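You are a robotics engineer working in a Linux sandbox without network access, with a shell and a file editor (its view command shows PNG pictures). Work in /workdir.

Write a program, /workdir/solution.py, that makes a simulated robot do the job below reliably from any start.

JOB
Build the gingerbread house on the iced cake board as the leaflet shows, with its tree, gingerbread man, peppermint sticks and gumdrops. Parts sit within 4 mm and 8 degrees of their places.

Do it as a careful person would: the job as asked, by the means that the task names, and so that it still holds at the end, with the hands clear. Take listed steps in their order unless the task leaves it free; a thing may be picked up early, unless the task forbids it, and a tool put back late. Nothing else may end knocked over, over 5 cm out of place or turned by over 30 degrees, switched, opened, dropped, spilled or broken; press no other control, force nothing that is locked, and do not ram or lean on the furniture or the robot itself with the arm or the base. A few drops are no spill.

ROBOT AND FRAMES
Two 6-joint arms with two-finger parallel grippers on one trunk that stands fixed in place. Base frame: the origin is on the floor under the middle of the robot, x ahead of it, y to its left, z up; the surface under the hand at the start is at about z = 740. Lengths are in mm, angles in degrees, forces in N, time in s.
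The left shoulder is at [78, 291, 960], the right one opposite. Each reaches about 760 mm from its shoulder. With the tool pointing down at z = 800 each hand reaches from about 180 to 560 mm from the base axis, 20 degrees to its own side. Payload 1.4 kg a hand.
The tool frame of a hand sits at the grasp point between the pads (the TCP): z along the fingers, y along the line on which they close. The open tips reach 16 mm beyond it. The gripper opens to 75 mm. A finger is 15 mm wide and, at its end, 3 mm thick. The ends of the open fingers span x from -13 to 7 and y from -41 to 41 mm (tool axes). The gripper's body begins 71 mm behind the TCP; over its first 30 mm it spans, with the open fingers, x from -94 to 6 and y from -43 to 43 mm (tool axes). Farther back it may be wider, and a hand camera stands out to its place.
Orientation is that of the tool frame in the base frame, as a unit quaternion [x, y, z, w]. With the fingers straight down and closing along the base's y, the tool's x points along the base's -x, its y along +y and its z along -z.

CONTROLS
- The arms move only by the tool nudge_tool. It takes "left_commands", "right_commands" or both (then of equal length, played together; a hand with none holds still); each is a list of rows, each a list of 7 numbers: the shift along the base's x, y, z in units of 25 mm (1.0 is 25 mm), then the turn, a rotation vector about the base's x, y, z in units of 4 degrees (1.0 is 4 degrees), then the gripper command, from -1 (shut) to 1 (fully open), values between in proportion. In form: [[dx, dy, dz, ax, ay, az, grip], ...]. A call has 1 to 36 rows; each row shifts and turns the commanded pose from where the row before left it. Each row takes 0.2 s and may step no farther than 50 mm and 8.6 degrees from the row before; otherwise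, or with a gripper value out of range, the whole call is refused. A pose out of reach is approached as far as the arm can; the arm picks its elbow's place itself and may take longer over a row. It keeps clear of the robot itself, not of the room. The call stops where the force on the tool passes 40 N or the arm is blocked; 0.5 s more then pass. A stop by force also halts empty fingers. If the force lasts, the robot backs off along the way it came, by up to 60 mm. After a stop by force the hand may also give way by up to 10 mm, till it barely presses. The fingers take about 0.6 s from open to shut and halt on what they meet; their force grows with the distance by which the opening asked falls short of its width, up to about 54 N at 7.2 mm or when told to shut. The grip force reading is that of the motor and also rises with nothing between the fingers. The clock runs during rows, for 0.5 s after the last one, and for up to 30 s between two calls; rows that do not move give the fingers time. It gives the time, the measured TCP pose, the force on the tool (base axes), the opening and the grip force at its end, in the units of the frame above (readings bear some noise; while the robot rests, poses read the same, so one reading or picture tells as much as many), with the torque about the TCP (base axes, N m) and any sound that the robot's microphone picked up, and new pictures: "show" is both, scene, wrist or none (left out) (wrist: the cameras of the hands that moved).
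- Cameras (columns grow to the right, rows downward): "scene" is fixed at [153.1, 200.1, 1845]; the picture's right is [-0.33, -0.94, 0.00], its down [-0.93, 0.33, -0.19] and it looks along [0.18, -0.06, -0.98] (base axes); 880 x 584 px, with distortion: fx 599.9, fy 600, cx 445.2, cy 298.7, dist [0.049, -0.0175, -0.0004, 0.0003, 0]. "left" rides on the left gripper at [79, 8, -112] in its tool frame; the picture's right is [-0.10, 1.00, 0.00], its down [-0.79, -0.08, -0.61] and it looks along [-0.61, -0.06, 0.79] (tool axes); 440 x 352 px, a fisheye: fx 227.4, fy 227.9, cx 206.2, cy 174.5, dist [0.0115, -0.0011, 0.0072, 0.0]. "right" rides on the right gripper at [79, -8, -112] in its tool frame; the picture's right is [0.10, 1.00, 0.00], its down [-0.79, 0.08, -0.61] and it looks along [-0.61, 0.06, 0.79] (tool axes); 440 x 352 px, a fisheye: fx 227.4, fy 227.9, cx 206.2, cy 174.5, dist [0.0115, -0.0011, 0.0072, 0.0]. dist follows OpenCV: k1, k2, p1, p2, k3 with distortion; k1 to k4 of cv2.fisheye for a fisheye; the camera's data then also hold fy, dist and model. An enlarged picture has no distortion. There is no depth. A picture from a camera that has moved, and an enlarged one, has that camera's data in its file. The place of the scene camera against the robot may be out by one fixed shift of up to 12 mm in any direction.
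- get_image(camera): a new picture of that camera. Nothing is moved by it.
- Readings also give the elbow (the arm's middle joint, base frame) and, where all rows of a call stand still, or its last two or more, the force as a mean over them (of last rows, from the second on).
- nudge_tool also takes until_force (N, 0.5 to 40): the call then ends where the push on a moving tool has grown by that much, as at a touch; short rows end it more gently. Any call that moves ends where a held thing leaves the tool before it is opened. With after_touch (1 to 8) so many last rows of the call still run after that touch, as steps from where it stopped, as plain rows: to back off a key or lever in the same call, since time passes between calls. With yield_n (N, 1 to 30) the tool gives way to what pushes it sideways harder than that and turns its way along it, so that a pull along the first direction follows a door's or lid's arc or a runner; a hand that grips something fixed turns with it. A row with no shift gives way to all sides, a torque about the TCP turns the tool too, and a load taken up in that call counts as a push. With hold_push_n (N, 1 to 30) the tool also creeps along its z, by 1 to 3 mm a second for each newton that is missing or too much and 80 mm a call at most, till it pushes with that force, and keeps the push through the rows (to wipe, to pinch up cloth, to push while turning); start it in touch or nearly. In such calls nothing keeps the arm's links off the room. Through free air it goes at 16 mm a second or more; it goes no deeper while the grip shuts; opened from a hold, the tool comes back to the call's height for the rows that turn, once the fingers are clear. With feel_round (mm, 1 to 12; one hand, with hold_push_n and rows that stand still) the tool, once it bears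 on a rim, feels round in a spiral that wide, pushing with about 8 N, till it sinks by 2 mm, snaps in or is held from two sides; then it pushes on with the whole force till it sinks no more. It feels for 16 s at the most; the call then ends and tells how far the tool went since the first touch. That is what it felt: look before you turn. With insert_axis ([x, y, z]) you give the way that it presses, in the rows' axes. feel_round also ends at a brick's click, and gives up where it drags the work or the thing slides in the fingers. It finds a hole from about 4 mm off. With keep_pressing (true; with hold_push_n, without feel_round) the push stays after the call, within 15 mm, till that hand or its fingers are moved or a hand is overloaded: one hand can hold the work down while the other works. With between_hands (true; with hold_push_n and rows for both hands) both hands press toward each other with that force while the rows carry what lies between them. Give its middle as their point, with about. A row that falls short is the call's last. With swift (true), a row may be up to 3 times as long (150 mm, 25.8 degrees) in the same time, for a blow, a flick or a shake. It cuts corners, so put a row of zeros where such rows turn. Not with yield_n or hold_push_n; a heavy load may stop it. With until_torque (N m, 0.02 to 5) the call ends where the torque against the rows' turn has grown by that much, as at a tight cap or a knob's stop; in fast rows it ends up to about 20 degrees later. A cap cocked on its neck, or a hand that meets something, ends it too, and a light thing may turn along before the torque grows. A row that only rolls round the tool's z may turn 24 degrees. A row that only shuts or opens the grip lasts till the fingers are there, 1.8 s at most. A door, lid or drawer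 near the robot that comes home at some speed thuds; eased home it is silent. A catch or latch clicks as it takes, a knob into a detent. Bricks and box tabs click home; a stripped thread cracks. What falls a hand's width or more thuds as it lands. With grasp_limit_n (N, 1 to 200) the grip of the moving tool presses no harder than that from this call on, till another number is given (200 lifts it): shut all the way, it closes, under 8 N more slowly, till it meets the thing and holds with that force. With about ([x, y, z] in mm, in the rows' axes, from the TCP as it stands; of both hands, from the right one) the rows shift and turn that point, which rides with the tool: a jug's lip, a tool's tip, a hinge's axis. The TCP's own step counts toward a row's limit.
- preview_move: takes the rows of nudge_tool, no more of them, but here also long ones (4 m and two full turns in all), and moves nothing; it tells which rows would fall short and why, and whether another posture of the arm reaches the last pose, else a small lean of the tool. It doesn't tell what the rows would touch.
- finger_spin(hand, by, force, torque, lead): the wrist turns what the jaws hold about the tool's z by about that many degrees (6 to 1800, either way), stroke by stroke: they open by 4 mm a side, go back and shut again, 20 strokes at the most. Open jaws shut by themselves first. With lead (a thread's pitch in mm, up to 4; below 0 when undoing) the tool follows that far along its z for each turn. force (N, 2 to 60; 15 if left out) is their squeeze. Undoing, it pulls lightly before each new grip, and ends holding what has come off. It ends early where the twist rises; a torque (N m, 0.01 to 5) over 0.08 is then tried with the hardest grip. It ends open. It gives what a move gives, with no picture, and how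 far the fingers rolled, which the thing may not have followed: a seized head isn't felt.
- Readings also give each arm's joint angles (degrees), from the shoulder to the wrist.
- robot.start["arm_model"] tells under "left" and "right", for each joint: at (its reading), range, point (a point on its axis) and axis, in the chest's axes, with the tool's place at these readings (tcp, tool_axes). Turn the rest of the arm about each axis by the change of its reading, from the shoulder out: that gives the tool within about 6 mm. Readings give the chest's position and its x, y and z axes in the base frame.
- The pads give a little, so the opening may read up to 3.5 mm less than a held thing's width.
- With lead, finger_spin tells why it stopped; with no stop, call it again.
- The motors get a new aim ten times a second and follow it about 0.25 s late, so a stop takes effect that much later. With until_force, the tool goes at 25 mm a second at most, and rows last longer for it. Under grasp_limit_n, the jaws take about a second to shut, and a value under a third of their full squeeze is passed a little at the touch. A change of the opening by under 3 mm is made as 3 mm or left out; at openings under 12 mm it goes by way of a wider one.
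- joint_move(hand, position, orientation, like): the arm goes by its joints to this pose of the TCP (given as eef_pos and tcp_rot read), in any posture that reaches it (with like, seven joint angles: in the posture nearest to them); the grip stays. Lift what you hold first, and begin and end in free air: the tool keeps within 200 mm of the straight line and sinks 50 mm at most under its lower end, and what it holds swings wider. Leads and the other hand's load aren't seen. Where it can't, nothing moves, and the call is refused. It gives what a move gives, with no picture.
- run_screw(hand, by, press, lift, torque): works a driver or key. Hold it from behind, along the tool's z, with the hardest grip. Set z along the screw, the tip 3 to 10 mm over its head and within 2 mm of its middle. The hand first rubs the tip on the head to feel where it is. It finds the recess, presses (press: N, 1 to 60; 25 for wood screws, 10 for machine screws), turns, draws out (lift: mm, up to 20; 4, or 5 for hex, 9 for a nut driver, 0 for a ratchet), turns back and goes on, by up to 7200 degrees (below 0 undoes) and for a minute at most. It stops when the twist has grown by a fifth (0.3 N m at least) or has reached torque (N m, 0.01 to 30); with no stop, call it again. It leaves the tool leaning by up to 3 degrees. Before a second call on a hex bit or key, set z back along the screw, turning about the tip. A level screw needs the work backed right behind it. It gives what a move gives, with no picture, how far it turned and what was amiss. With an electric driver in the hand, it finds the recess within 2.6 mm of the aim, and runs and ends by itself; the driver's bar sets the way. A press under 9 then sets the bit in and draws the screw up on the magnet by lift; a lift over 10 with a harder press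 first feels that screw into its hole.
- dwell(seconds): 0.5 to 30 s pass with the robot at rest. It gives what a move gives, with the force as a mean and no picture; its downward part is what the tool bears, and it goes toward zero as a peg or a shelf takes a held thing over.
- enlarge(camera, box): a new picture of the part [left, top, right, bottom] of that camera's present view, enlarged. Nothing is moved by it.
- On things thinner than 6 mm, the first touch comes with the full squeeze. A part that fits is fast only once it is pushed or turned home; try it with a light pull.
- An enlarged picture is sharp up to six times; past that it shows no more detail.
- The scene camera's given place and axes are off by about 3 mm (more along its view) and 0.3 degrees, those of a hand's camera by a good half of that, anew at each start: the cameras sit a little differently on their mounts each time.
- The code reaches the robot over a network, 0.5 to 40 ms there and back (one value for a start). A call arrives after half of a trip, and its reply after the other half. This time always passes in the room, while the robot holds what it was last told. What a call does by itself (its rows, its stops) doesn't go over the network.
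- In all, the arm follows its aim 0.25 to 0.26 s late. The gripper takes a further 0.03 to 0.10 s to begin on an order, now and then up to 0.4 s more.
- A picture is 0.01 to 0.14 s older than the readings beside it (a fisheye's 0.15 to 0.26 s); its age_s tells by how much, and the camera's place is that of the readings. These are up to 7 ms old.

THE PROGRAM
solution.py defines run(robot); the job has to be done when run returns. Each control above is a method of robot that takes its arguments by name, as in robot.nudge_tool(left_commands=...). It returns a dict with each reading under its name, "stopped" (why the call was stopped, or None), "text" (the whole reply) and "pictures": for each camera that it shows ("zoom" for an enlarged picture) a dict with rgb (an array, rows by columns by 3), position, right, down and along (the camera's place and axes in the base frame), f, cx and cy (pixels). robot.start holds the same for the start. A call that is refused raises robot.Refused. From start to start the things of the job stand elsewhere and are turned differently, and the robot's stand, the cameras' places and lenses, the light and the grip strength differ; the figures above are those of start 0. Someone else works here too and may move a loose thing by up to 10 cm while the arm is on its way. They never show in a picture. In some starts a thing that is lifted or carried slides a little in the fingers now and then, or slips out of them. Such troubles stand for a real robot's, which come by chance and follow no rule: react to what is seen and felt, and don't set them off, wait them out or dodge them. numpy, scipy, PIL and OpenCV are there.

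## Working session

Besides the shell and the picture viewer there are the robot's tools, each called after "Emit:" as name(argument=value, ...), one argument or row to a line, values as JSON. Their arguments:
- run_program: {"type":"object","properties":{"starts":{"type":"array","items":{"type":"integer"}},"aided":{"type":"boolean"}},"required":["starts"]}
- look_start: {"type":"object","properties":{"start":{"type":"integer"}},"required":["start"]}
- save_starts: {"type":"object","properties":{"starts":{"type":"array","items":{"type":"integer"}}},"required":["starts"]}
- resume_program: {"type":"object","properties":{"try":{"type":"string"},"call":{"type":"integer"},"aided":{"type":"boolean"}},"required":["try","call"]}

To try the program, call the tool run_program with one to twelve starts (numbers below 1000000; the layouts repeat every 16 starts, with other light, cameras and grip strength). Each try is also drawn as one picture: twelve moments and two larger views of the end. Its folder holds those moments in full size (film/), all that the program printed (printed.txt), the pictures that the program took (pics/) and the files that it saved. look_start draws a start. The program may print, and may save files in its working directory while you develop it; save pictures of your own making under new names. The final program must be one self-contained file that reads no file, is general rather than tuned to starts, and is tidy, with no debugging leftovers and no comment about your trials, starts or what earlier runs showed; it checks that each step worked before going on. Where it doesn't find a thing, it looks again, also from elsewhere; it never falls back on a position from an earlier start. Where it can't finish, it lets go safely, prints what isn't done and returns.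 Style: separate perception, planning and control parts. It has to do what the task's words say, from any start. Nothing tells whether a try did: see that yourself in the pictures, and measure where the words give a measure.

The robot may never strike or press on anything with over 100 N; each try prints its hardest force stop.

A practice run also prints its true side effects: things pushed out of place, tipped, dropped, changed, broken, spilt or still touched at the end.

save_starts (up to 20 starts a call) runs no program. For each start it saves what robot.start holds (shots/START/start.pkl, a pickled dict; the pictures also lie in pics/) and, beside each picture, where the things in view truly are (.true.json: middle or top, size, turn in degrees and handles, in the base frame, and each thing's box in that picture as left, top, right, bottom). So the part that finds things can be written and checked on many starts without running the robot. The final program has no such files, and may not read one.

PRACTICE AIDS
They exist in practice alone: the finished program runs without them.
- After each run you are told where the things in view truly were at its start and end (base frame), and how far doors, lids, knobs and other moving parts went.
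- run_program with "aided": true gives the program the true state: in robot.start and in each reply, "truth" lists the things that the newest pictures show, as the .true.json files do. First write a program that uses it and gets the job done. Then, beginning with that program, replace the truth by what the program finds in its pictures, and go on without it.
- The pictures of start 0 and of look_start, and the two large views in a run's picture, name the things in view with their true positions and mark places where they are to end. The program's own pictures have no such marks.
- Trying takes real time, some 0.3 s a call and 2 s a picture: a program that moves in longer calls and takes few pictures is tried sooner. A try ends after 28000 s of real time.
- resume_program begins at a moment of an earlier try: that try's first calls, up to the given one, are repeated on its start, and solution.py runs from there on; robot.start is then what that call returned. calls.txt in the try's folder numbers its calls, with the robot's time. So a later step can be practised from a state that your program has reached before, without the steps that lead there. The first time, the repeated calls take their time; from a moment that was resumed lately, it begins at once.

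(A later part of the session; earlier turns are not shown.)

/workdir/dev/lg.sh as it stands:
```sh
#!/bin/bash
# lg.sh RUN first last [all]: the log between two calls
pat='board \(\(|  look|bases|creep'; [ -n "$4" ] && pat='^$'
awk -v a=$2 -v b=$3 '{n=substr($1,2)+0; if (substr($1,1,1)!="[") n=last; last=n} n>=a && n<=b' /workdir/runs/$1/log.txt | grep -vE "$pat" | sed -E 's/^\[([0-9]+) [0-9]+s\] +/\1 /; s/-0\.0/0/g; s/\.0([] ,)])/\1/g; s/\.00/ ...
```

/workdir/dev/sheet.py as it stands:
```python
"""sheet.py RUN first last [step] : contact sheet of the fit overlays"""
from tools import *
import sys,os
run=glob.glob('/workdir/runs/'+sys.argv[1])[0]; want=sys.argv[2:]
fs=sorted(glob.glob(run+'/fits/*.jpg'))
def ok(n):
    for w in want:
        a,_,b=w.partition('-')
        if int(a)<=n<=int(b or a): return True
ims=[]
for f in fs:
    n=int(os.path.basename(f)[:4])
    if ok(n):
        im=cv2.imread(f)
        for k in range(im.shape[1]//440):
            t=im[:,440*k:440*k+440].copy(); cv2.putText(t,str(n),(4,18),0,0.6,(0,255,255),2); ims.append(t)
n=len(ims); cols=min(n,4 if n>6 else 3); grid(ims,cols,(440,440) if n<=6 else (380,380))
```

View /workdir/runs/026_start32/film.png

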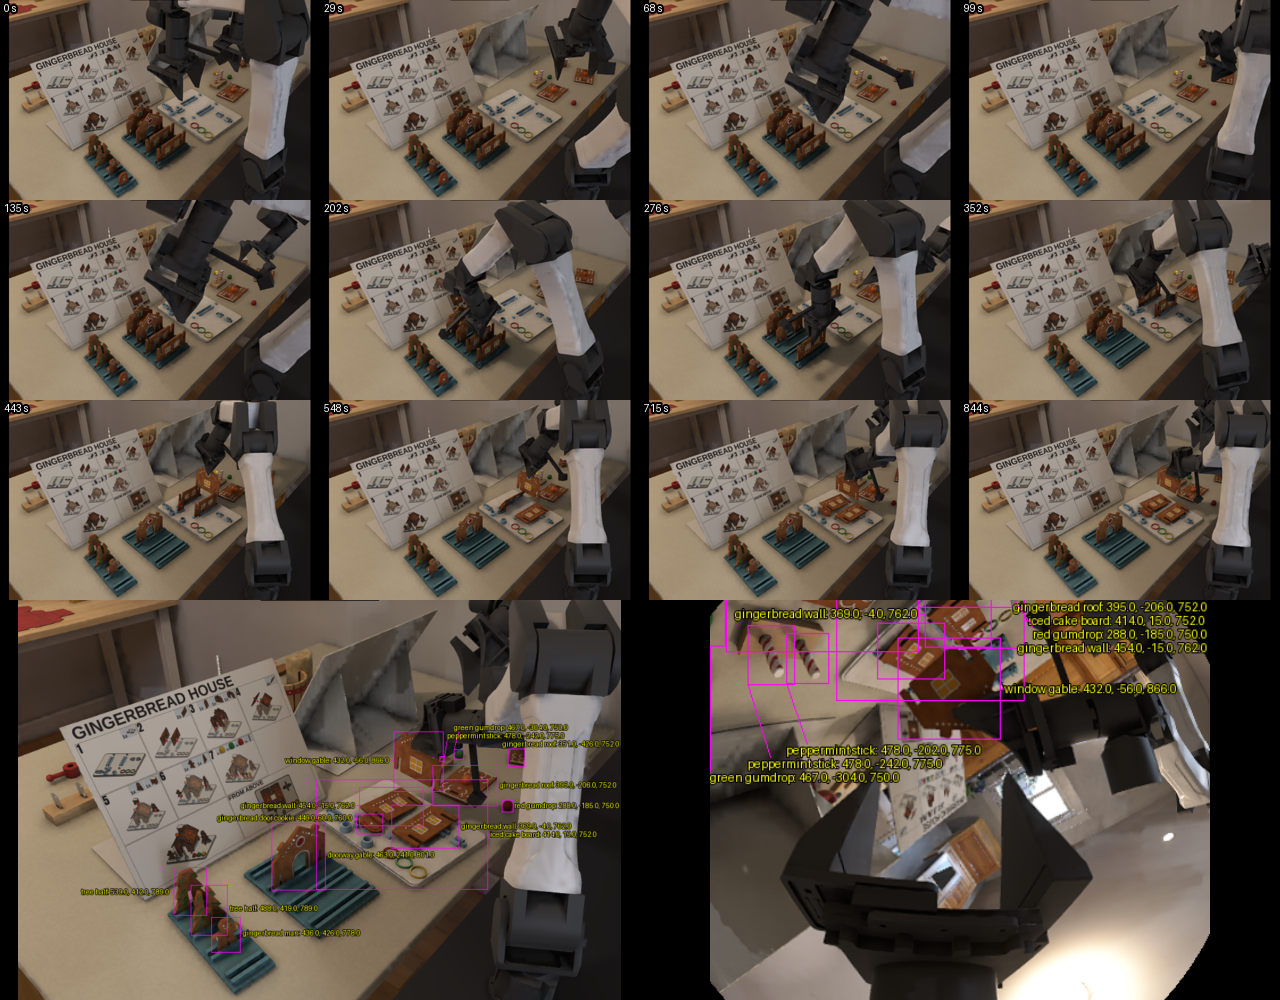

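```bash
cd /workdir; cat dev/src/b_kit.py dev/src/c_hand.py; cat dev/src/j_plan.py
```

```text
from a_geometry import *

# ======================================================================================
# The kit: colours, shapes, and the places that the leaflet gives the parts
# ======================================================================================

TABLE, ICING, BLUE, BROWN, TEAL, RED, GREEN, YELLOW, ORANGE, WOOD, CANDY, SNOW, HAND, PIPING, UNSURE = range(15)
# Colours as ln(red / green) and ln(green / blue), less those of the table; only the hand and piping count by brightness.
CHROMA = np.array([(0, 0, 0), (-0.03, -0.08, 0), (-0.24, -0.27, 0), (0.40, 0.29, 0), (-0.38, -0.22, 0),
                   (0.93, -0.06, 0), (-0.66, 0.5, 0), (0.13, 0.88, 0), (0.66, 0.76, 0), (0.12, 0.12, 0),
                   (0.25, -0.13, 0), (-0.03, -0.08, 0), (-0.07, -0.16, -1.1), (0.1, 0, 0.7), (0, 0, 0)])
TRACKED = ~np.isin(np.arange(len(CHROMA)), (TABLE, UNSURE))
DARK_LEVEL = 5.0
LEAST_STEP, LEAST_COARSE_STEP = 0.15, 0.07
EDGE_NOISE, FINEST_DETAIL, BLUR = 2.0, 0.3, 1.2
FISHEYE_RADIUS = 235

TABLE_Z = 740.0
BOARD_THICKNESS = 10.0
COOKIE = 6.0

# Places on the board, from the middle of its top; the house's front faces -y.
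HOUSE = np.array([-28.65, 22.35])
WALL_SPACING, GABLE_SPACING = 86.7, 96.4
DOOR_PLACE, MAN_PLACE, TREE_PLACE = (-49.85, -49.15), (-101.15, -74.35), (90.15, 42.55)
SOCKETS = (-56.85, -89.45), (1.55, -89.45)
RINGS = {RED: (47.95, -74.35), GREEN: (81.15, -74.35), YELLOW: (114.35, -74.35)}
BEAD_HEIGHT = 8.5
GABLE_PEAK, GABLE_EAVES = np.array([0.0, 107.0]), np.array([57.0, 62.8])
RACK_SLOTS, RACK_FLOOR = (-78, -26, 26, 78), 8.0


def bead(x, y, length, yaw):
    section = mirrored([(3.5, 0), (3.5, 3.5), (2.05, 6.75), (0, BEAD_HEIGHT)])
    return plate(section, length, BLUE).moved(shift(x, y) @ turn(Z, yaw + 90))


def board_pieces():
    """The icing on the board, piece by piece, and last the board itself."""
    pair, beads = (-7, 7), []
    for x in HOUSE[0] + np.array([-0.5, 0.5]) * WALL_SPACING:
        beads += [(x + s, HOUSE[1], 80, 90) for s in pair] + [(x, HOUSE[1] + s, 9.9, 0) for s in (-66.5, 66.5)]
    x, y = DOOR_PLACE
    beads += [(x + s, y, 25.8, 90) for s in pair] + [(x, y - 19.1, 9.9, 0)]
    x, y = MAN_PLACE
    beads += [(x, y + s, 28, 0) for s in pair] + [(x + s, y, 9.9, 90) for s in (-21.1, 21.1)]
    x, y = TREE_PLACE
    beads += [(x + a, y + s, 17, 0) for a in (-16.7, 16.7) for s in pair] + [(x + s, y, 9.9, 90) for s in (-31.2, 31.2)]
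    socket = lathe([(12, 0), (10.1, 12.2), (7.4, 12.2), (5.5, 10), (5.5, 0)], BLUE)
    pieces = [bead(*b) for b in beads] + [socket.moved(shift(*place)) for place in SOCKETS]
    pieces += [lathe([(15.6, 0), (15, 3.5), (12.6, 3.5), (11.6, 0)], colour, 20).moved(shift(*place))
               for colour, place in RINGS.items()]
    corners = [p for (sx, sy), a in zip(((1, 1), (-1, 1), (-1, -1), (1, -1)), (0, 90, 180, 270))
               for p in arc(121 * sx, 91 * sy, 14, a, a + 90, 4)]
    return pieces + [prism(corners, -BOARD_THICKNESS, 0, ICING)]


def gable_half():
    down = unit(GABLE_EAVES - GABLE_PEAK)
    up = np.array([-down[1], down[0]])
    tab = [GABLE_PEAK + s * down + h * up for s, h in ((50.1, 0), (50.1, 6), (48.3, 10), (36.8, 10), (35, 6), (35, 0))]
    slot = [(37.8, 0), (39, 4), (39, 33.5), (47.6, 33.5), (47.6, 4), (48.8, 0)]
    return slot + [(57, 0), *map(tuple, [GABLE_EAVES, *tab, GABLE_PEAK])]


def dome(colour):
    return lathe([(0, 0), (10, 0), (9.3, 9.9), (7.5, 15.1), (4.8, 17.4), (0, 19)], colour)


def piping(line):
    """A thin white line on a face that looks along z."""
    ends = np.stack([line[:-1], line[1:]], axis=1)
    return Mesh(np.zeros((0, 3, 3)), PIPING, (ends, np.tile(Z, (len(ends), 2, 1)), np.full(len(ends), PIPING)))


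def roof():
    slots = [(x, 48.2 * end + y) for end in (1, -1) for x, y in ((0, 4.3), (9.2, 4.3), (9.2, -4.3), (0, -4.3))]
    scallops = [piping(np.c_[np.array(arc(0, 0, 1, -78, 78, 7)) * (6.4, 9.1) + (x, y), np.full(7, COOKIE + 0.7)])
                for x, y in product((13.5, 27.5), (-52.6, -34.4, 34.4, 52.6))]
    half = joined([prism([(0, -66), (41, -66), (41, 66), (0, 66), *slots], 0, COOKIE, BROWN), *scallops,
                   block((-39, 61.5, COOKIE), (39, 66.1, COOKIE + 2.5), UNSURE)])
    return half + half.moved(turn(Z, 180)) + dome(ORANGE).moved(shift(z=COOKIE))


def rack(half_width):
    rails = [block((3.6 - half_width, y + s - 3.5, RACK_FLOOR), (half_width - 3.6, y + s + 3.5, 17), TEAL)
             for y in RACK_SLOTS for s in (-7.4, 7.4)]
    return joined([block((-half_width, -95.9, 0), (half_width, 95.9, RACK_FLOOR), TEAL), *rails])


def make_shapes():
    """Every shape stands on its own z = 0; flat cookies lie in their x and z."""
    tree = [(26.6, 0), (26.6, 10.5), (30.7, 10.5), (16.6, 36.7), (23.6, 36.7), (12.6, 60.7), (17.6, 60.7), (9.3, 82)]
    halves = {
        "wall": [(62, 0), (62, 62), (53.5, 62), (52.4, 59.5), (52.4, 30.5), (44, 30.5), (44, 59.5), (42.9, 62)],
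        "window gable": gable_half(),
        "doorway gable": arc(0, 35.8, 15.7, 75, 0, 6) + [(15.7, 0)] + gable_half(),
        "door": [(14.9, 0)] + arc(0, 35.1, 14.9, 0, 90, 5),
        "man": [(0, 16), (1.2, 0), (17.3, 0), (10, 24.4), (10, 27.8)] + arc(17.3, 33.2, 5.4, -90, 90, 5)
        + arc(0, 49.5, 10.1, -50, 90, 6),
        "lower tree half": tree + [(5.5, 82), (4.2, 79.1), (4.2, 40.7)],
        "upper tree half": [(4.2, 42.4), (4.2, 2.9), (5.5, 0)] + tree}
    shapes = {name: plate(mirrored(half), COOKIE, BROWN) for name, half in halves.items()}
    shapes["roof"] = roof()
    shapes["chimney"] = plate(mirrored([(0, 11.8), (15.7, 0), (15.7, 43)]), 26.4, BROWN) \
        + block((-18, -15, 43), (18, 15, 47), SNOW)
    shapes["stick"] = lathe([(0, 0), (5, 0), (5, 62), (0, 62)], CANDY, 12)
    shapes["stick holder"] = block((-40, -20, 0), (40, 20, 16), WOOD)
    shapes.update({"red gumdrop": dome(RED), "green gumdrop": dome(GREEN), "yellow gumdrop": dome(YELLOW),
                   "wide rack": rack(69.8), "narrow rack": rack(35.7), "board": joined(board_pieces())})
    return shapes


SHAPES = make_shapes()
COOKIES = ("wall", "window gable", "doorway gable", "door", "man", "lower tree half", "upper tree half")
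ROUND = ("stick", "red gumdrop", "green gumdrop", "yellow gumdrop")


class Step:
    """One part to set: its equivalent poses on the board, and the heights over them that matter on the way down.

    At the height entry it may first meet something. At the stages, before and past places where it can catch, it is
    looked at. The bases are the parts that it fits into.
    """

    def __init__(self, name, place, entry=BEAD_HEIGHT, stages=(), bases=()):
        self.name, self.entry, self.stages, self.bases = name, entry, stages, bases
        self.places = [place @ turn(Z, yaw) for yaw in range(0, 360, 20 if name in ROUND else 180)]


def leaflet():
    """The steps in their order; those of one group may be done in any order."""
    house, slope = shift(*HOUSE), np.degrees(np.arctan2(*((GABLE_EAVES - GABLE_PEAK) * (1, -1))[::-1]))
    ridge, gables = house @ shift(z=GABLE_PEAK[1]), ("window gable", "doorway gable")
    return [[Step("wall", house @ shift(x=s * WALL_SPACING / 2) @ turn(Z, 90)) for s in (-1, 1)],
            [Step("door", shift(*DOOR_PLACE) @ turn(Z, 90))],
            *([Step(name, house @ shift(y=s * GABLE_SPACING / 2), 62, (50, 35, 18), ("wall",))] for name, s in zip(gables, (1, -1))),
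            [Step("roof", ridge @ turn(Z, yaw) @ turn(Y, slope) @ shift(x=42.55), 10, (5,), gables) for yaw in (0, 180)],
            [Step("lower tree half", shift(*TREE_PLACE))],
            [Step("chimney", ridge @ shift(z=COOKIE / np.cos(np.radians(slope)) - 11.8), 9)],
            [Step("man", shift(*MAN_PLACE))],
            [Step("upper tree half", shift(*TREE_PLACE) @ turn(Z, 90), 82, (70, 48, 30), ("lower tree half",))],
            *([Step(name + " gumdrop", shift(*RINGS[colour]), 3.5)]
              for name, colour in (("yellow", YELLOW), ("green", GREEN), ("red", RED))),
            [Step("stick", shift(*place), 12.2) for place in SOCKETS]]
from b_kit import *

# ======================================================================================
# The hand's shape, in the tool frame
# ======================================================================================

# A finger, level by level: z, its least x, its thickness. Its front is flat.
FINGER_LEVELS = [(-62, -92, 24.4), (-53, -92, 23.9), (-35, -39, 16.7), (-23, -31, 11.4), (-11, -23.4, 6.9),
                 (1, -15.5, 4.9), (11.3, -6.3, 3.0), (13.3, -4.3, 2.5)]
FINGER_FRONT, FINGER_REACH, WIDEST = 6.2, 16.0, 75.0
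FINGERS = {side: loft([(z, x, FINGER_FRONT, min(0, side * t), max(0, side * t)) for z, x, t in FINGER_LEVELS], HAND)
           for side in (1, -1)}
PALM = block((-97, -43, -96), (6, 43, -62), UNSURE) + block((-73, -29, -200), (-15, 29, -96), UNSURE)


def ball_row(first, last, radius):
    count = int(np.linalg.norm(np.subtract(last, first)) / (1.1 * radius)) + 2
    return np.c_[np.linspace(first, last, count), np.full(count, radius)]


# Balls (x, y, z, radius) that fill the hand; those of a finger are counted from its pad.
FINGER_BALLS = np.vstack([ball_row((back + r, r, z), (7 - r, r, z), r) for z, back, r in (
    (14, -6, 2), (11, -8.5, 2), (7.5, -11.5, 2.2), (4, -14.5, 2.5), (0, -17.5, 2.8), (-5, -21, 3.2), (-11, -25, 3.8),
    (-18, -30, 5), (-27, -37, 7), (-39, -58, 9.5), (-54, -96, 13))])
PALM_BALLS = np.vstack([*(ball_row((-80, y, -79), (-11, y, -79), 19) for y in (-26, 0, 26)),
                        ball_row((-46, 0, -115), (-44, 0, -175), 34), (-84, 0, -97, 19),
                        ball_row((-15, 0, -125), (66, 0, -125), 13), (83, 0, -122, 24)])


def hand_balls(gap):
    pad = FINGER_BALLS + (0, gap / 2, 0, 0)
    return np.vstack([pad, pad * (1, -1, 1, 1), PALM_BALLS])
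from i_space import *

# ======================================================================================
# Planning: which hand takes a part, and how
# ======================================================================================

DOWN = turn(Y, 180)
PAD_DEPTH = 7.0
# Where the middle of the pads may lie on a part: (x, z) in its frame, and the same mirrored.
GRIP_SPOTS = {"wall": [(0, 42), (20, 42), (0, 51)], "window gable": [(0, 84), (24, 70)], "doorway gable": [(0, 82), (24, 68)],
              "door": [], "man": [(0, 34), (0, 44)], "lower tree half": [(0, 31), (12, 43), (11, 63)],
              "upper tree half": [(14, 43), (18, 41), (13, 64)], "roof": [(0, 16)], "chimney": [(0, 39)], "stick": [(0, 48)],
              "red gumdrop": [(0, 11.5)], "green gumdrop": [(0, 11.5)], "yellow gumdrop": [(0, 11.5)]}
# Grips from edge to edge: their height and span. The thin door breaks if it is taken by its faces.
EDGE_GRIPS = {"door": (29, 29.8), "lower tree half": (61.5, 35.2), "upper tree half": (61.5, 35.2)}
LIFT_OUT = 32.0
# By how much the fingers are opened beyond a part's width.
PICK_MARGIN, PLACE_MARGIN = 20.0, 9.0
LEAST_CLEARANCE = 1.0


class Grasp:
    """The tool's pose in a part's frame, with the width between the fingers and how awkward it is."""

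    def __init__(self, x, z, yaw, tilt, width, cost=0.0):
        self.local = shift(x, 0, z) @ turn(Z, yaw) @ turn(Y, tilt) @ DOWN @ shift(z=-PAD_DEPTH)
        self.width, self.cost = width, cost + (tilt / 35) ** 2 + (x / 30) ** 2


@lru_cache(maxsize=None)
def grasps(name):
    spots = sorted({(side * x, z) for x, z in GRIP_SPOTS[name] for side in (1, -1)})
    if name in COOKIES:
        widths = {0: COOKIE, 180: COOKIE}
    elif name == "chimney":
        widths = {0: 30, 90: 36, 180: 30, 270: 36}
    else:
        widths = dict.fromkeys(range(0, 360, 15), 10 if name == "stick" else 19.5)
    tilts = range(-60, 61, 5)
    found = [Grasp(x, z, yaw, tilt, widths[yaw]) for (x, z), yaw, tilt in product(spots, widths, tilts)]
    if name in EDGE_GRIPS:
        found += [Grasp(0, EDGE_GRIPS[name][0], yaw, tilt, EDGE_GRIPS[name][1], 2.5) for yaw, tilt in product((90, 270), tilts)]
    points = surface(SHAPES[name], 4.0)[0]
    return [g for g in found if apply(inverse(g.local), points)[:, 2].min() > -54]


def strain(arm, poses):
    """How hard tool poses are on an arm: small well inside its range, infinite outside."""
    postures = arm.linkage.posture(poses)
    low, high = arm.limits.T
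    room = np.minimum(postures - low, high - postures) - LIMIT_MARGIN
    with np.errstate(invalid="ignore", over="ignore"):
        return np.where(np.all(room > 0, axis=-1), 2 * np.exp(-room / np.radians([8, 8, 12, 2, 8, 8])).sum(axis=-1), np.inf)


def raised(T, heights, direction=Z):
    """One or many poses, moved by each of the heights; the heights run along a new first axis."""
    return np.array([shift(*(h * direction)) @ T for h in heights])


class Transfer:
    """A way to move one part: the arm, the grasp, the part's lean as it is taken, and its place on the board."""

    def __init__(self, part, step, arm, grasp, lean, place, cost):
        self.part, self.step, self.arm, self.grasp, self.lean, self.place, self.cost = part, step, arm, grasp, lean, place, cost

    def pick_pose(self):
        return self.part.world @ turn(X, self.lean) @ self.grasp.local


def reachable_transfers(arms, part, step, board):
    """All transfers that the arms can reach with the board at that pose, the easiest first."""
    options = grasps(part.name)
    G, own = np.array([g.local for g in options]), np.array([g.cost for g in options])
    leans = (0, -3, 3, -6, 6, -9, 9, -11, 11) if part.name in COOKIES else (0,)
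    found = []
    for arm in arms:
        picks = np.array([strain(arm, raised(part.world @ turn(X, lean) @ G, (0, LIFT_OUT))).max(axis=0) + (lean / 6) ** 2
                          for lean in leans])
        for place in step.places:
            T = board @ place
            costs = own + picks.min(axis=0) + strain(arm, raised(T @ G, (0, step.entry + 14), T[:3, 2])).max(axis=0)
            found += [Transfer(part, step, arm, options[i], leans[picks[:, i].argmin()], place, costs[i]) for i in np.nonzero(costs < 99)[0]]
    return sorted(found, key=lambda transfer: transfer.cost)


def plan_transfer(scene, part, step):
    """The transfer that is easiest on the arm and leaves the hand most room; None if there is none."""
    spaces = {arm: Space(scene, arm, without=[part], other_postures=[]) for arm in scene.arms}

    def crowding(arm, poses, gap):
        room = spaces[arm].clearance(arm.linkage.posture(poses), gap).min()
        return 4 * np.exp(-(room - LEAST_CLEARANCE) / 3) if room > LEAST_CLEARANCE else np.inf

    picks, best, tried = {}, None, 0
    for transfer in reachable_transfers(scene.arms, part, step, scene.board.world):
        if best and (transfer.cost > best.cost or tried > 150):
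            break
        arm, grasp, T = transfer.arm, transfer.grasp, scene.board.world @ transfer.place
        if (part, arm, grasp) in scene.failed:
            continue
        if (arm, grasp) not in picks:
            picks[arm, grasp] = crowding(arm, raised(transfer.pick_pose(), (3, 18, LIFT_OUT)), grasp.width + PICK_MARGIN)
        if np.isfinite(picks[arm, grasp]):
            transfer.cost += picks[arm, grasp] + crowding(arm, raised(T @ grasp.local, (3, 15, 35), T[:3, 2]), grasp.width + PLACE_MARGIN)
            tried += 1
            if transfer.cost < (best.cost if best else np.inf):
                best = transfer
    return best


def plan_group(scene, steps):
    """Transfers for as many of the steps as can be done, in the best order and with the best choice of parts."""
    plans = [[]]
    for step in steps:
        for part in scene.loose(step.name):
            first = plan_transfer(scene, part, step)
            if first:
                with scene.supposing(part, scene.board, first.place):
                    plans.append([first, *plan_group(scene, [s for s in steps if s is not step])])
    return min(plans, key=lambda plan: (-len(plan), sum(transfer.cost for transfer in plan)))
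```

```bash
cd /workdir; dev/lg.sh 026_start32 256 290 all | cut -c1-200; cat dev/tr.py | head -40; cd dev; ./py sheet.py 026_start32 268-285
```

```text
256 board (((203,0.94),(53,0.56)),((209,0.93),(97,0.80))) part [0.1 0 0.1 -0.1 0 0.1] hands ((0.72,0.20),(0.50,0.09))
256 bases ([0.5 0.3 -0.2],[0.6 0.5 -0.3])
256 hover 68 [-1.2 -1.7 67 -0.1 0.1 -0.2] [1.2 1.9] TRUE ([-1.5 -2.7 67.5],1,1)
259 board (((204,0.91),(51,0.61)),((219,0.93),(99,0.81))) part [0 -0.2 0 -0.2 0 0.2] hands ((0.24,0.08),(0.15,0.06))
259 bases ([0.4 0.3 -0.2],[0.6 0.6 -0.3])
259 hover 68 [-1 0.1 69.9 -0.2 0.2 0.3] [1 0.4] TRUE ([-1.8 -0.7 69.5],1,1)
260 creep 1.44 1.90 [-0.8 1.2 0]
261 creep 4.74 -1.11 [1.5 -0.5 0]
262 creep 8.04 -0.51 [0.7 -0.2 0]
263 creep 11.34 0.40 [-0.4 0.1 0]
264 creep 14.64 1 [-0.9 0.2 0]
265 creep 17 -1.47 [0.2 -1 0]
266 creep 19.47 -2.04 [1.1 -0.8 0]
268 board (((210,0.91),(57,0.64)),((189,0.95),(90,0.78))) part [-0.3 -0.1 0.2 0 0.3 -0.1] hands ((1,0.18),(0.20,0.05))
268 moved 50 True [0.6 -1.7 51.2 -0.5 0.1 0.2] TRUE ([-0.5 -2.6 50.5],1,1)
269 creep 22.12 0.88 [-1 0.9 0]
270 creep 25.42 -0.33 [0.5 -0.3 0]
271 creep 28.72 2.28 [-1.3 0.7 0]
272 creep 30.72 1.06 [0 -0.4 0]
273 creep 31.94 1.55 [0.4 -0.3 0]
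275 board (((211,0.90),(41,0.76)),((175,0.96),(77,0.71))) part [-0.1 -0.2 0.3 -0.2 -0.3 0.1] hands ((0.83,0.14),(0.24,0.10))
275 moved 35 True [1 -0.4 35.3 -0.7 -0.5 0.4] TRUE ([-0.8 -0.6 33.5],1,1)
276 creep 34.46 1 [2.3 -0.4 0]
277 creep 37.76 3.02 [-0.8 0.4 0]
278 creep 41.06 3.32 [-2.4 0.7 0]
279 creep 44.36 0.92 [-1 1.9 0]
280 creep 47.66 -1.88 [-0.8 1.2 0]
281 creep 50.96 -4.27 [0.3 1.1 0]
282 creep 54.26 -6.57 [3.1 0.6 0]
283 creep 56.57 -7.73 [9.1 -1 0]
285 scattered 12 0.29 0.31
285 board (((121,0.52),(39,0.56)),((147,0.78),(14,0.14))) part [-1.1 0.1 0.2 0.6 -2.6 -0.2] hands ((2.44,0.27),(1.01,0.13))
285 moved 18 False [6.7 -0.7 21.2 1.1 -4.7 0.1] TRUE ([1.3 -1.3 22.5],1,7)
285 JAM (0,0) [16.4 16.5 25.8 25.9]
286 creep 26.74 2.55 [10.6 -3.5 0]
287 creep 30.04 0.36 [7.1 -3 0]
288 creep 33.34 -0.85 [1.5 -1.2 0]
289 creep 36.64 -2.05 [-4.9 0.9 0]
290 creep 39.94 0.26 [-8.2 1.7 0]
"""tr.py RUN key first last: true pose of the things named key in the board's frame, call by call"""
import pickle,sys,numpy as np,glob
from b_kit import *
run=glob.glob('/workdir/runs/'+sys.argv[1])[0]; key=sys.argv[2]; a,b=map(int,sys.argv[3:5])
f=open(run+'/calls.pkl','rb'); board=None; last=None
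seats=[(s.name,s.places[0]) for g in leaflet() for s in g]
while True:
    try: n,name,args,r=pickle.load(f)
    except EOFError: break
    t=r.get('truth')
    if not t: continue
    t=t['things'] if isinstance(t,dict) else t
    board=next((x for x in t if 'board' in x['name']),board)
    if not a<=n<=b: continue
    B=inverse(shift(*board['centre'][:2],750)@turn(Z,board['yaw'])); out=[]
    for x in t:
        if any(k in x['name'] for k in key.split(',')):
            c=apply(B,x['centre'])
            if np.abs(c[:2]).max()>135: continue
            k=x['name'].split()[-1] if 'tree' not in x['name'] and 'door c' not in x['name'] else ('tree' if 'tree' in x['name'] else 'door')
            cands=[(nm,P) for nm,P in seats if k in nm]
            def off(nm,P):
                pts=SHAPES[nm].triangles.reshape(-1,3); return apply(inverse(P),c)-(pts.min(0)+pts.max(0))/2
            nm,P=min(cands,key=lambda s:np.linalg.norm(off(*s)))
            out.append(f"{nm} {np.round(off(nm,P),1)} yaw {(x['yaw']-board['yaw']+45)%90-45:.0f} tilt {x['tilt']}")
    if out and out!=last: print(n,name[:5],' | '.join(sorted(out))); last=out
```

View /tmp/v.png

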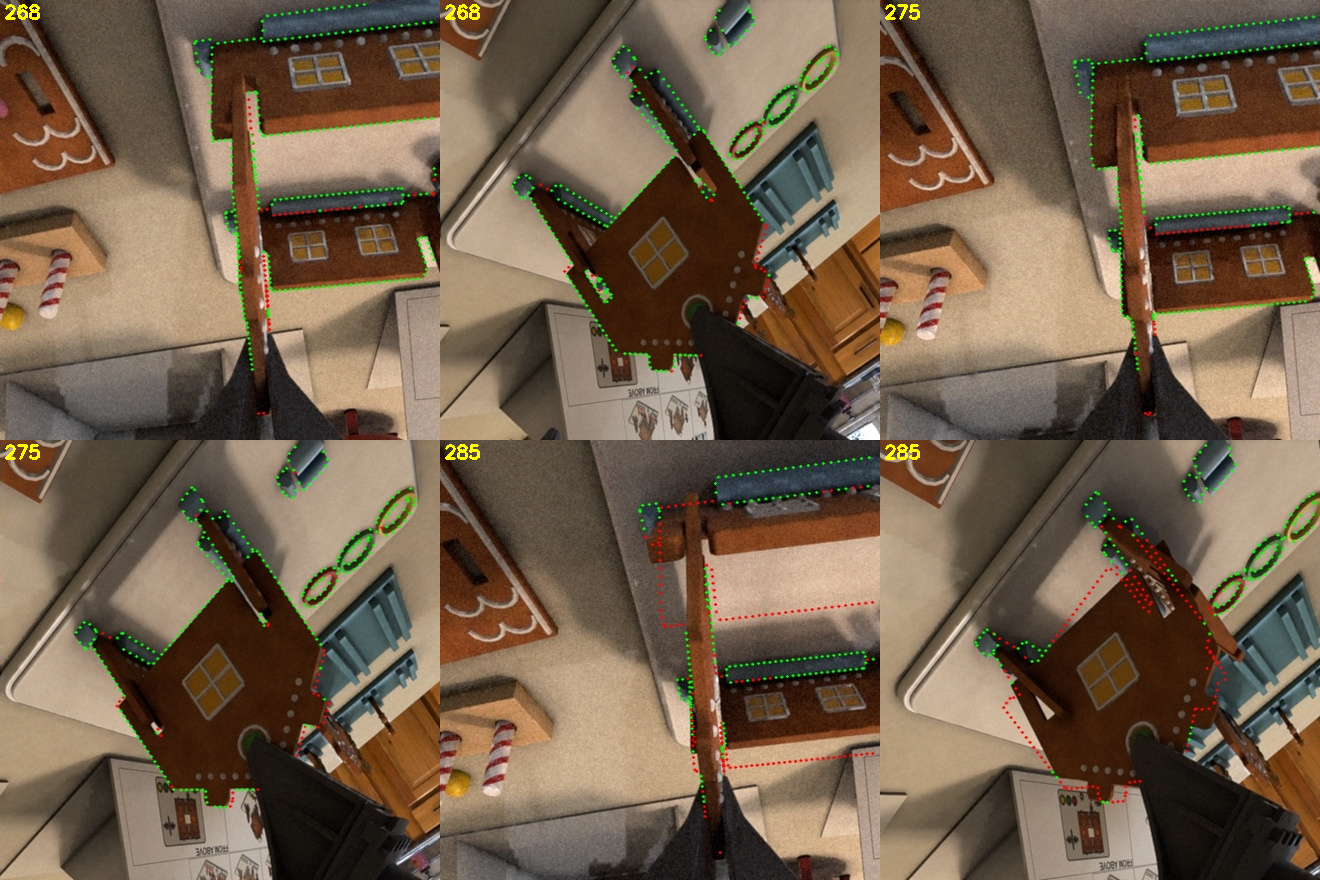

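```bash
cd /workdir/dev; ./py tr.py 026_start32 wall,gable 259 345
```

```text
259 enlar wall [ 0.3 -1.7  0. ] yaw 0 tilt 0 | wall [-0.3 -0.7  0. ] yaw 0 tilt 0 | window gable [ 1.8  0.7 69.5] yaw 1 tilt 1
260 nudge wall [ 0.3 -1.7  0. ] yaw 0 tilt 0 | wall [-0.3 -0.7  0. ] yaw 0 tilt 0 | window gable [ 1.8  0.7 64.5] yaw 1 tilt 1
261 nudge wall [ 0.3 -1.7  0. ] yaw 0 tilt 0 | wall [-0.3 -0.7  0. ] yaw 0 tilt 0 | window gable [ 0.5  2.6 64.5] yaw 1 tilt 1
262 nudge wall [ 0.3 -1.7  0. ] yaw 0 tilt 0 | wall [-0.3 -0.7  0. ] yaw 0 tilt 0 | window gable [ 0.7  1.6 60.5] yaw 1 tilt 1
263 nudge wall [ 0.3 -1.7  0. ] yaw 0 tilt 0 | wall [-0.3 -0.7  0. ] yaw 0 tilt 0 | window gable [ 1.6  1.7 56.5] yaw 1 tilt 1
264 nudge wall [ 0.3 -1.7  0. ] yaw 0 tilt 0 | wall [-0.3 -0.7  0. ] yaw 0 tilt 0 | window gable [ 1.8  0.7 51.5] yaw 1 tilt 1
265 nudge wall [ 0.3 -1.7  0. ] yaw 0 tilt 0 | wall [-0.3 -0.7  0. ] yaw 0 tilt 0 | window gable [ 0.7  1.6 52.5] yaw 1 tilt 1
266 nudge wall [ 0.3 -1.7  0. ] yaw 0 tilt 0 | wall [-0.3 -0.7  0. ] yaw 0 tilt 1 | window gable [ 0.5  2.6 50.5] yaw 1 tilt 1
269 nudge wall [ 0.3 -1.7  0. ] yaw 0 tilt 0 | wall [-0.3 -0.7  0. ] yaw 0 tilt 0 | window gable [ 1.9 -0.3 44.5] yaw 1 tilt 1
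270 nudge wall [ 0.3 -1.7  0. ] yaw 0 tilt 0 | wall [-0.3 -0.7  0. ] yaw 0 tilt 0 | window gable [ 0.8  0.6 42.5] yaw 1 tilt 1
271 nudge wall [ 0.3 -1.7  0. ] yaw 0 tilt 0 | wall [-0.3 -0.7  0. ] yaw 0 tilt 0 | window gable [ 1.9 -0.3 36.5] yaw 1 tilt 1
272 nudge wall [ 0.3 -1.7  0. ] yaw 0 tilt 0 | wall [-0.3 -0.7  0. ] yaw 0 tilt 0 | window gable [ 0.8  0.6 35.5] yaw 1 tilt 1
273 nudge wall [ 0.3 -1.7  0. ] yaw 0 tilt 0 | wall [-0.3 -0.7  0. ] yaw 0 tilt 0 | window gable [ 0.8  0.6 34.5] yaw 1 tilt 1
275 enlar wall [ 0.3 -1.7  0. ] yaw 0 tilt 0 | wall [-0.3 -0.7  0. ] yaw 0 tilt 0 | window gable [ 0.8  0.6 33.5] yaw 1 tilt 1
276 nudge wall [ 0.3 -1.7  0. ] yaw 0 tilt 0 | wall [ 0.7 -0.6  0. ] yaw 0 tilt 0 | window gable [-1.2  0.3 32.5] yaw 1 tilt 1
277 nudge wall [ 0.7 -8.7 -1. ] yaw 0 tilt 17 | wall [-0.  -7.8  0. ] yaw 0 tilt 12 | window gable [ 2.9 -0.2 26.5] yaw 1 tilt 3
278 nudge wall [  0.2 -12.8  -2. ] yaw 0 tilt 27 | wall [  0.5 -11.8  -2. ] yaw 1 tilt 23 | window gable [ 5.9  0.2 23.5] yaw 1 tilt 4
279 nudge wall [  0.2 -12.8  -2. ] yaw 0 tilt 27 | wall [  0.5 -11.8  -2. ] yaw 1 tilt 23 | window gable [ 5.9  0.2 23.5] yaw 1 tilt 5
280 nudge wall [  0.2 -12.8  -2. ] yaw 0 tilt 27 | wall [  0.5 -11.8  -1. ] yaw 1 tilt 22 | window gable [ 5.9  0.2 23.5] yaw 1 tilt 5
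281 nudge wall [  0.  -11.8  -2. ] yaw 0 tilt 26 | wall [  0.4 -10.8  -1. ] yaw 1 tilt 21 | window gable [ 4.7  1.1 23.5] yaw 1 tilt 5
282 nudge wall [  0.9 -10.7  -2. ] yaw 0 tilt 23 | wall [ 0.2 -9.8 -1. ] yaw 1 tilt 19 | window gable [ 3.6  1.9 23.5] yaw 1 tilt 5
283 nudge wall [ 0.5 -7.7 -1. ] yaw 0 tilt 16 | wall [ 0.9 -6.7  0. ] yaw 1 tilt 12 | window gable [-1.3  1.3 23.5] yaw 1 tilt 7
284 enlar wall [ 0.5 -7.7 -1. ] yaw 1 tilt 16 | wall [ 0.9 -6.7  0. ] yaw 1 tilt 12 | window gable [-1.3  1.3 23.5] yaw 1 tilt 7
285 enlar wall [ 0.5 -7.7 -1. ] yaw 1 tilt 16 | wall [ 0.9 -6.7  0. ] yaw 1 tilt 11 | window gable [-1.3  1.3 22.5] yaw 1 tilt 7
286 nudge wall [ 0.3 -1.7  0. ] yaw 0 tilt 0 | wall [ 0.3 -5.7  0. ] yaw 1 tilt 11 | window gable [-7.3  0.6 20.5] yaw 2 tilt 11
287 nudge wall [ 0.3 -1.7  0. ] yaw -1 tilt 1 | wall [ 0.3 -5.7 -1. ] yaw 0 tilt 12 | window gable [-6.2 -0.3 20.5] yaw 2 tilt 10
288 nudge wall [ 0.9 -7.3  0. ] yaw 1 tilt 13 | wall [-1.7 -3.5  1. ] yaw 0 tilt 2 | window gable [-5.4 -0.6 21.5] yaw 2 tilt 9
289 nudge wall [  0.4 -10.4  -1. ] yaw 0 tilt 22 | wall [-1.7 -3.5  3. ] yaw 0 tilt 4 | window gable [-3.3 -1.3 23.5] yaw 2 tilt 8
290 nudge wall [  0.4 -10.4  -1. ] yaw 0 tilt 22 | wall [-1.1 -7.4  0. ] yaw -1 tilt 12 | window gable [ 0.8 -1.8 29.5] yaw 2 tilt 8
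291 nudge wall [  0.4 -10.4  -1. ] yaw 0 tilt 21 | wall [ -1.  -15.5  -3. ] yaw 0 tilt 32 | window gable [-0.5  0.1 34.5] yaw 2 tilt 9
292 nudge wall [ -1.  -15.5  -3. ] yaw 0 tilt 32 | wall [ 0.2 -9.4  0. ] yaw 0 tilt 17 | window gable [-4.6  0.5 38.5] yaw 3 tilt 9
293 nudge wall [ -1.  -15.5  -3. ] yaw 0 tilt 32 | wall [ 0.2 -9.4  0. ] yaw 0 tilt 18 | window gable [-4.4 -0.5 39.5] yaw 3 tilt 9
294 nudge wall [ -1.  -15.5  -3. ] yaw 0 tilt 32 | wall [ 1.1 -8.3  1. ] yaw 1 tilt 16 | window gable [-6.5  0.2 41.5] yaw 3 tilt 9
295 nudge wall [ -1.  -15.5  -3. ] yaw 0 tilt 32 | wall [ 0.1 -8.4  0. ] yaw 0 tilt 17 | window gable [-6.5  0.2 43.5] yaw 3 tilt 9
296 nudge wall [  0.4 -10.4  -1. ] yaw 0 tilt 21 | wall [ -0.  -15.3  -3. ] yaw 0 tilt 32 | window gable [-8.8  1.9 48.5] yaw 2 tilt 9
297 nudge wall [  0.4 -10.4  -1. ] yaw 0 tilt 21 | wall [ -0.  -15.3  -3. ] yaw 0 tilt 32 | window gable [-7.8  2.1 48.5] yaw 2 tilt 9
298 nudge wall [  0.4 -10.4  -1. ] yaw 0 tilt 21 | wall [ -0.  -15.3  -3. ] yaw 0 tilt 32 | window gable [-6.5  0.2 49.5] yaw 3 tilt 9
299 nudge wall [  0.4 -10.4  -1. ] yaw 0 tilt 21 | wall [ -0.  -15.3  -3. ] yaw 0 tilt 32 | window gable [-8.8  1.9 57.5] yaw 2 tilt 9
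300 nudge wall [  0.4 -10.4  -1. ] yaw 0 tilt 21 | wall [ -0.  -15.3  -3. ] yaw 0 tilt 32 | window gable [-6.7  1.2 55.5] yaw 3 tilt 9
301 nudge wall [  0.4 -10.4  -1. ] yaw 0 tilt 21 | wall [ -0.  -15.3  -3. ] yaw 0 tilt 32 | window gable [-7.7  1.1 61.5] yaw 2 tilt 9
302 nudge wall [  0.4 -10.4  -1. ] yaw 0 tilt 21 | wall [ -0.  -15.3  -3. ] yaw 0 tilt 32 | window gable [-7.8  2.1 66.5] yaw 2 tilt 9
303 nudge wall [  0.4 -10.4  -1. ] yaw 0 tilt 21 | wall [ -0.  -15.3  -3. ] yaw 0 tilt 32 | window gable [-6.7  1.2 66.5] yaw 3 tilt 9
304 nudge wall [  0.4 -10.4  -1. ] yaw 0 tilt 21 | wall [ -0.  -15.3  -3. ] yaw 0 tilt 32 | window gable [-7.8  2.1 69.5] yaw 2 tilt 9
307 nudge wall [  0.4 -10.4  -1. ] yaw 0 tilt 21 | wall [ -0.  -15.3  -3. ] yaw 0 tilt 32 | window gable [ 0.7 -0.8 60.5] yaw 2 tilt 7
310 nudge wall [  0.4 -10.4  -1. ] yaw 0 tilt 21 | wall [ -0.  -15.3  -3. ] yaw 0 tilt 32 | window gable [-1.6  0.9 65.5] yaw 2 tilt 5
313 nudge wall [  0.4 -10.4  -1. ] yaw 0 tilt 21 | wall [ -0.  -15.3  -3. ] yaw 0 tilt 32 | window gable [-0.3 -0.9 61.5] yaw 2 tilt 4
316 nudge wall [  0.4 -10.4  -1. ] yaw 0 tilt 21 | wall [ -0.  -15.3  -3. ] yaw 0 tilt 32 | window gable [-0.5  0.1 64.5] yaw 2 tilt 3
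319 nudge wall [  0.4 -10.4  -1. ] yaw 0 tilt 21 | wall [ -0.  -15.3  -3. ] yaw 0 tilt 32 | window gable [ 0.7 -0.8 62.5] yaw 2 tilt 2
320 nudge wall [  0.4 -10.4  -1. ] yaw 0 tilt 21 | wall [ -0.  -15.3  -3. ] yaw 0 tilt 32 | window gable [ 0.7 -0.8 58.5] yaw 2 tilt 1
321 nudge wall [  0.4 -10.4  -1. ] yaw 0 tilt 21 | wall [ -0.  -15.3  -3. ] yaw 0 tilt 32 | window gable [-0.6  1.1 57.5] yaw 2 tilt 1
322 nudge wall [  0.4 -10.4  -1. ] yaw 0 tilt 21 | wall [ -0.  -15.3  -3. ] yaw 0 tilt 32 | window gable [ 0.5  0.2 52.5] yaw 2 tilt 1
323 nudge wall [  0.4 -10.4  -1. ] yaw 0 tilt 21 | wall [ -0.  -15.3  -3. ] yaw 0 tilt 32 | window gable [-0.5  0.1 49.5] yaw 3 tilt 1
324 nudge wall [  0.4 -10.4  -1. ] yaw 0 tilt 21 | wall [ -0.  -15.3  -3. ] yaw 0 tilt 32 | window gable [ 0.5  0.2 47.5] yaw 2 tilt 1
326 enlar wall [  0.4 -10.4  -1. ] yaw 0 tilt 21 | wall [ -0.  -15.3  -3. ] yaw 0 tilt 32 | window gable [-0.5  0.1 47.5] yaw 2 tilt 1
327 nudge wall [  0.5 -11.4  -1. ] yaw 0 tilt 24 | wall [ -0.  -15.3  -3. ] yaw 0 tilt 32 | window gable [ 1.5  0.4 44.5] yaw 2 tilt 1
328 nudge wall [  0.6 -12.4  -2. ] yaw 0 tilt 25 | wall [ -0.  -15.3  -3. ] yaw 0 tilt 32 | window gable [ 1.5  0.4 41.5] yaw 2 tilt 1
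329 nudge wall [  0.6 -12.4  -2. ] yaw 0 tilt 26 | wall [ -0.  -15.3  -3. ] yaw 0 tilt 32 | window gable [ 0.5  0.2 39.5] yaw 2 tilt 0
330 nudge wall [ -0.  -15.3  -3. ] yaw 0 tilt 32 | wall [ -0.2 -13.5  -2. ] yaw 0 tilt 28 | window gable [ 0.5  0.2 35.5] yaw 2 tilt 0
331 nudge wall [ -0.  -15.3  -3. ] yaw 0 tilt 32 | wall [ -0.1 -14.5  -2. ] yaw 0 tilt 29 | window gable [ 0.4  1.2 34.5] yaw 2 tilt 0
334 nudge wall [  0.1 -15.5  -2. ] yaw 0 tilt 33 | wall [ -0.  -15.3  -3. ] yaw 0 tilt 32 | window gable [ 0.5  0.2 30.5] yaw 2 tilt 0
335 nudge wall [  0.1 -16.3  -4. ] yaw 0 tilt 34 | wall [ -0.4 -26.6 -19. ] yaw 0 tilt 90 | window gable [ 3.5  0.6 27.5] yaw 2 tilt 0
336 nudge wall [  0.3 -17.3  -4. ] yaw 0 tilt 36 | wall [ -0.4 -26.6 -19. ] yaw 0 tilt 90 | window gable [ 4.5  0.8 26.5] yaw 2 tilt 1
338 nudge wall [  0.4 -18.3  -5. ] yaw 0 tilt 36 | wall [ -0.4 -26.6 -19. ] yaw 0 tilt 90 | window gable [ 4.3  1.8 26.5] yaw 2 tilt 1
341 nudge wall [  0.3 -17.3  -4. ] yaw 0 tilt 35 | wall [ -0.4 -26.6 -19. ] yaw 0 tilt 90 | window gable [ 1.4  1.4 27.5] yaw 2 tilt 0
342 nudge wall [  0.1 -16.3  -4. ] yaw 0 tilt 34 | wall [ -0.4 -26.6 -19. ] yaw 0 tilt 90 | window gable [ 1.4  1.4 27.5] yaw 2 tilt 0
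343 nudge wall [ -0.  -15.3  -3. ] yaw 0 tilt 32 | wall [ -0.4 -26.6 -19. ] yaw 0 tilt 90 | window gable [ 3.8 -1.3 28.5] yaw 2 tilt 0
344 nudge wall [ -0.  -15.3  -3. ] yaw 0 tilt 32 | wall [ -0.4 -26.6 -19. ] yaw 0 tilt 90 | window gable [ 5.8 -1.1 30.5] yaw 1 tilt 1
345 nudge wall [ -0.  -15.3  -3. ] yaw 0 tilt 32 | wall [ -0.4 -26.6 -19. ] yaw 0 tilt 90 | window gable [ 4.8 -1.2 34.5] yaw 1 tilt 1
```

```bash
cd /workdir/dev; cat replay.py | head -60; cat src/f_kinematics.py; ls *.py
```

```text
import sys; sys.path.insert(0,'/workdir/dev')
import pickle,cv2,glob,os,numpy as np
def calls(run):
    d=glob.glob(f'/workdir/runs/{run}')[0]; out=[]
    with open(d+'/calls.pkl','rb') as f:
        while True:
            try: out.append(pickle.load(f))
            except (EOFError,pickle.UnpicklingError): break
    files=sorted((f for f in os.listdir(d+'/pics') if f.endswith('.png') and not f.startswith('000_')),key=lambda f:int(f.split('_')[0])); i=0
    for n,name,args,r in out:
        for k,p in (r.get('pictures') or {}).items():
            if n==0: p['file']=f'000_{k}.png'
            else: p['file']=files[i]; assert k in files[i]; i+=1
    return d,out
def full(d,c):
    n,name,args,r=c; r=dict(r)
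    if r.get('pictures'): r['pictures']={k:dict(p,rgb=cv2.imread(f'{d}/pics/'+p['file'])[...,::-1].copy()) for k,p in r['pictures'].items()}
    return r
class End(BaseException): pass
class Replay:
    """gives the recorded replies in order, whatever is asked"""
    class Refused(Exception): pass
    def __init__(s,run,until=None):
        s.d,s.c=calls(run); s.start=full(s.d,s.c[0]); s.i=0; s.until=until or len(s.c)-1
    def __getattr__(s,name):
        def call(**a):
            s.i+=1
            if s.i>s.until: raise End()
            if s.c[s.i][1]!=name: print('replay diverges at',s.i,name,s.c[s.i][1]); raise End()
            return full(s.d,s.c[s.i])
        return call
from e_search import *

# ======================================================================================
# Kinematics
# ======================================================================================


def rotations(axis, angles):
    c, s = np.cos(angles), np.sin(angles)
    i, j = (axis + 1) % 3, (axis + 2) % 3
    R = np.zeros(np.shape(angles) + (3, 3))
    R[..., axis, axis], R[..., i, i], R[..., j, j], R[..., j, i], R[..., i, j] = 1, c, c, s, -s
    return R


class Linkage:
    """One arm: a turning base, three pitch joints, a side joint and a roll. Angles in radians."""

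    JOINTS = [0, 1, 3, 4, 5, 6]

    def __init__(self, start, hand):
        model = start["arm_model"][hand]
        self.side = 1.0 if hand == "left" else -1.0
        self.limits = np.radians(np.array(model["range"])[self.JOINTS])
        at = np.radians(np.array(model["at"])[self.JOINTS])
        points, axes = (np.array(model[k])[self.JOINTS] for k in ("point", "axis"))
        wrist = points[4] + axes[4] * ((points[5] - points[4]) @ axes[4])
        self.base = np.r_[points[0, :2], points[1, 2]] + np.round(start["chest position"])
        self.neck = np.linalg.norm((points[1] - points[0])[:2])
        self.lengths = np.linalg.norm(np.diff([*points[1:4], wrist], axis=0), axis=1)
        self.crook = at[1] + at[2] - np.arccos((points[3, 2] - points[2, 2]) / self.lengths[1])
        self.wrist_to_tcp = np.array(model["tool_axes"]) @ (np.array(model["tcp"]) - wrist)

    def frames(self, q):
        """The shoulder, elbow, pitch and wrist points, and the pose of the tool, for one or many postures."""
        q = np.asarray(q, float)
        swing = rotations(2, -self.side * q[..., 0])
        pitches = q[..., 1], q[..., 1] + q[..., 2] - self.crook, q[..., 1:4].sum(axis=-1)
        points = [self.base + swing[..., 0] * self.neck]
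        for length, pitch in zip(self.lengths, pitches):
            points.append(points[-1] + length * (swing @ rotations(1, pitch))[..., 2])
        R = swing @ rotations(1, pitches[2]) @ rotations(0, self.side * (np.pi / 2 - q[..., 4])) \
            @ rotations(2, -self.side * q[..., 5])
        T = np.zeros(q.shape[:-1] + (4, 4))
        T[..., :3, :3], T[..., :3, 3], T[..., 3, 3] = R, points[-1] + R @ self.wrist_to_tcp, 1
        return np.stack(points, axis=-2), T

    def tool(self, q):
        return self.frames(q)[1]

    def posture(self, T):
        """Joint angles for one or many tool poses, elbow up; nan where out of reach."""
        R = T[..., :3, :3]
        wrist = T[..., :3, 3] - R @ self.wrist_to_tcp - self.base
        heading = np.arctan2(wrist[..., 1], wrist[..., 0])
        local = rotations(2, -heading) @ R
        pitch = np.arctan2(local[..., 0, 2], local[..., 2, 2]) % (2 * np.pi)
        lean = -np.arcsin(np.clip(local[..., 1, 2], -1, 1))
        roll = np.arctan2(local[..., 1, 0], local[..., 1, 1])
        upper, fore, last = self.lengths
        out = np.hypot(wrist[..., 0], wrist[..., 1]) - self.neck - last * np.sin(pitch)
        up = wrist[..., 2] - last * np.cos(pitch)
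        cosine = (out ** 2 + up ** 2 - upper ** 2 - fore ** 2) / (2 * upper * fore)
        bend = np.arccos(np.where(np.abs(cosine) <= 1, cosine, np.nan))
        shoulder = np.arctan2(out, up) - np.arctan2(fore * np.sin(bend), upper + fore * np.cos(bend))
        elbow = bend + self.crook
        return np.stack([-self.side * heading, shoulder, elbow, pitch - shoulder - elbow,
                         np.pi / 2 - self.side * lean, -self.side * roll], axis=-1)

    def slopes(self, q):
        """The tool's pose, and its motion (in its own axes) with each joint."""
        T = self.tool(q + np.vstack([np.zeros(6), 1e-5 * np.eye(6)]))
        D = inverse(T[0]) @ T[1:]
        return T[0], np.c_[D[:, :3, 3], D[:, 2, 1], D[:, 0, 2], D[:, 1, 0]].T / 1e-5

    def nearest(self, T, q):
        """The posture near q that brings the tool to T, or as close to it as the arm reaches."""
        exact = self.posture(T)
        if np.all(np.isfinite(exact)) and exact[2] - self.crook > 0.15:
            return exact
        scale = np.array([1, 1, 1, 200, 200, 200])
        for _ in range(6):
            now, J = self.slopes(q)
            J, miss = J * scale[:, None], pose_twist(inverse(now) @ T) * scale
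            q = q + np.linalg.solve(J.T @ J + 400 * np.eye(6), J.T @ miss)
        return q
base0.py
board_fit.py
build.py
calib_fit.py
dbg.py
ed.py
fake.py
finger_fit.py
fric.py
fz.py
looks.py
parts_param.py
plan_test.py
recorder.py
replay.py
rerun.py
shape.py
sheet.py
state.py
survey_test.py
tools.py
tr.py
truth.py
```

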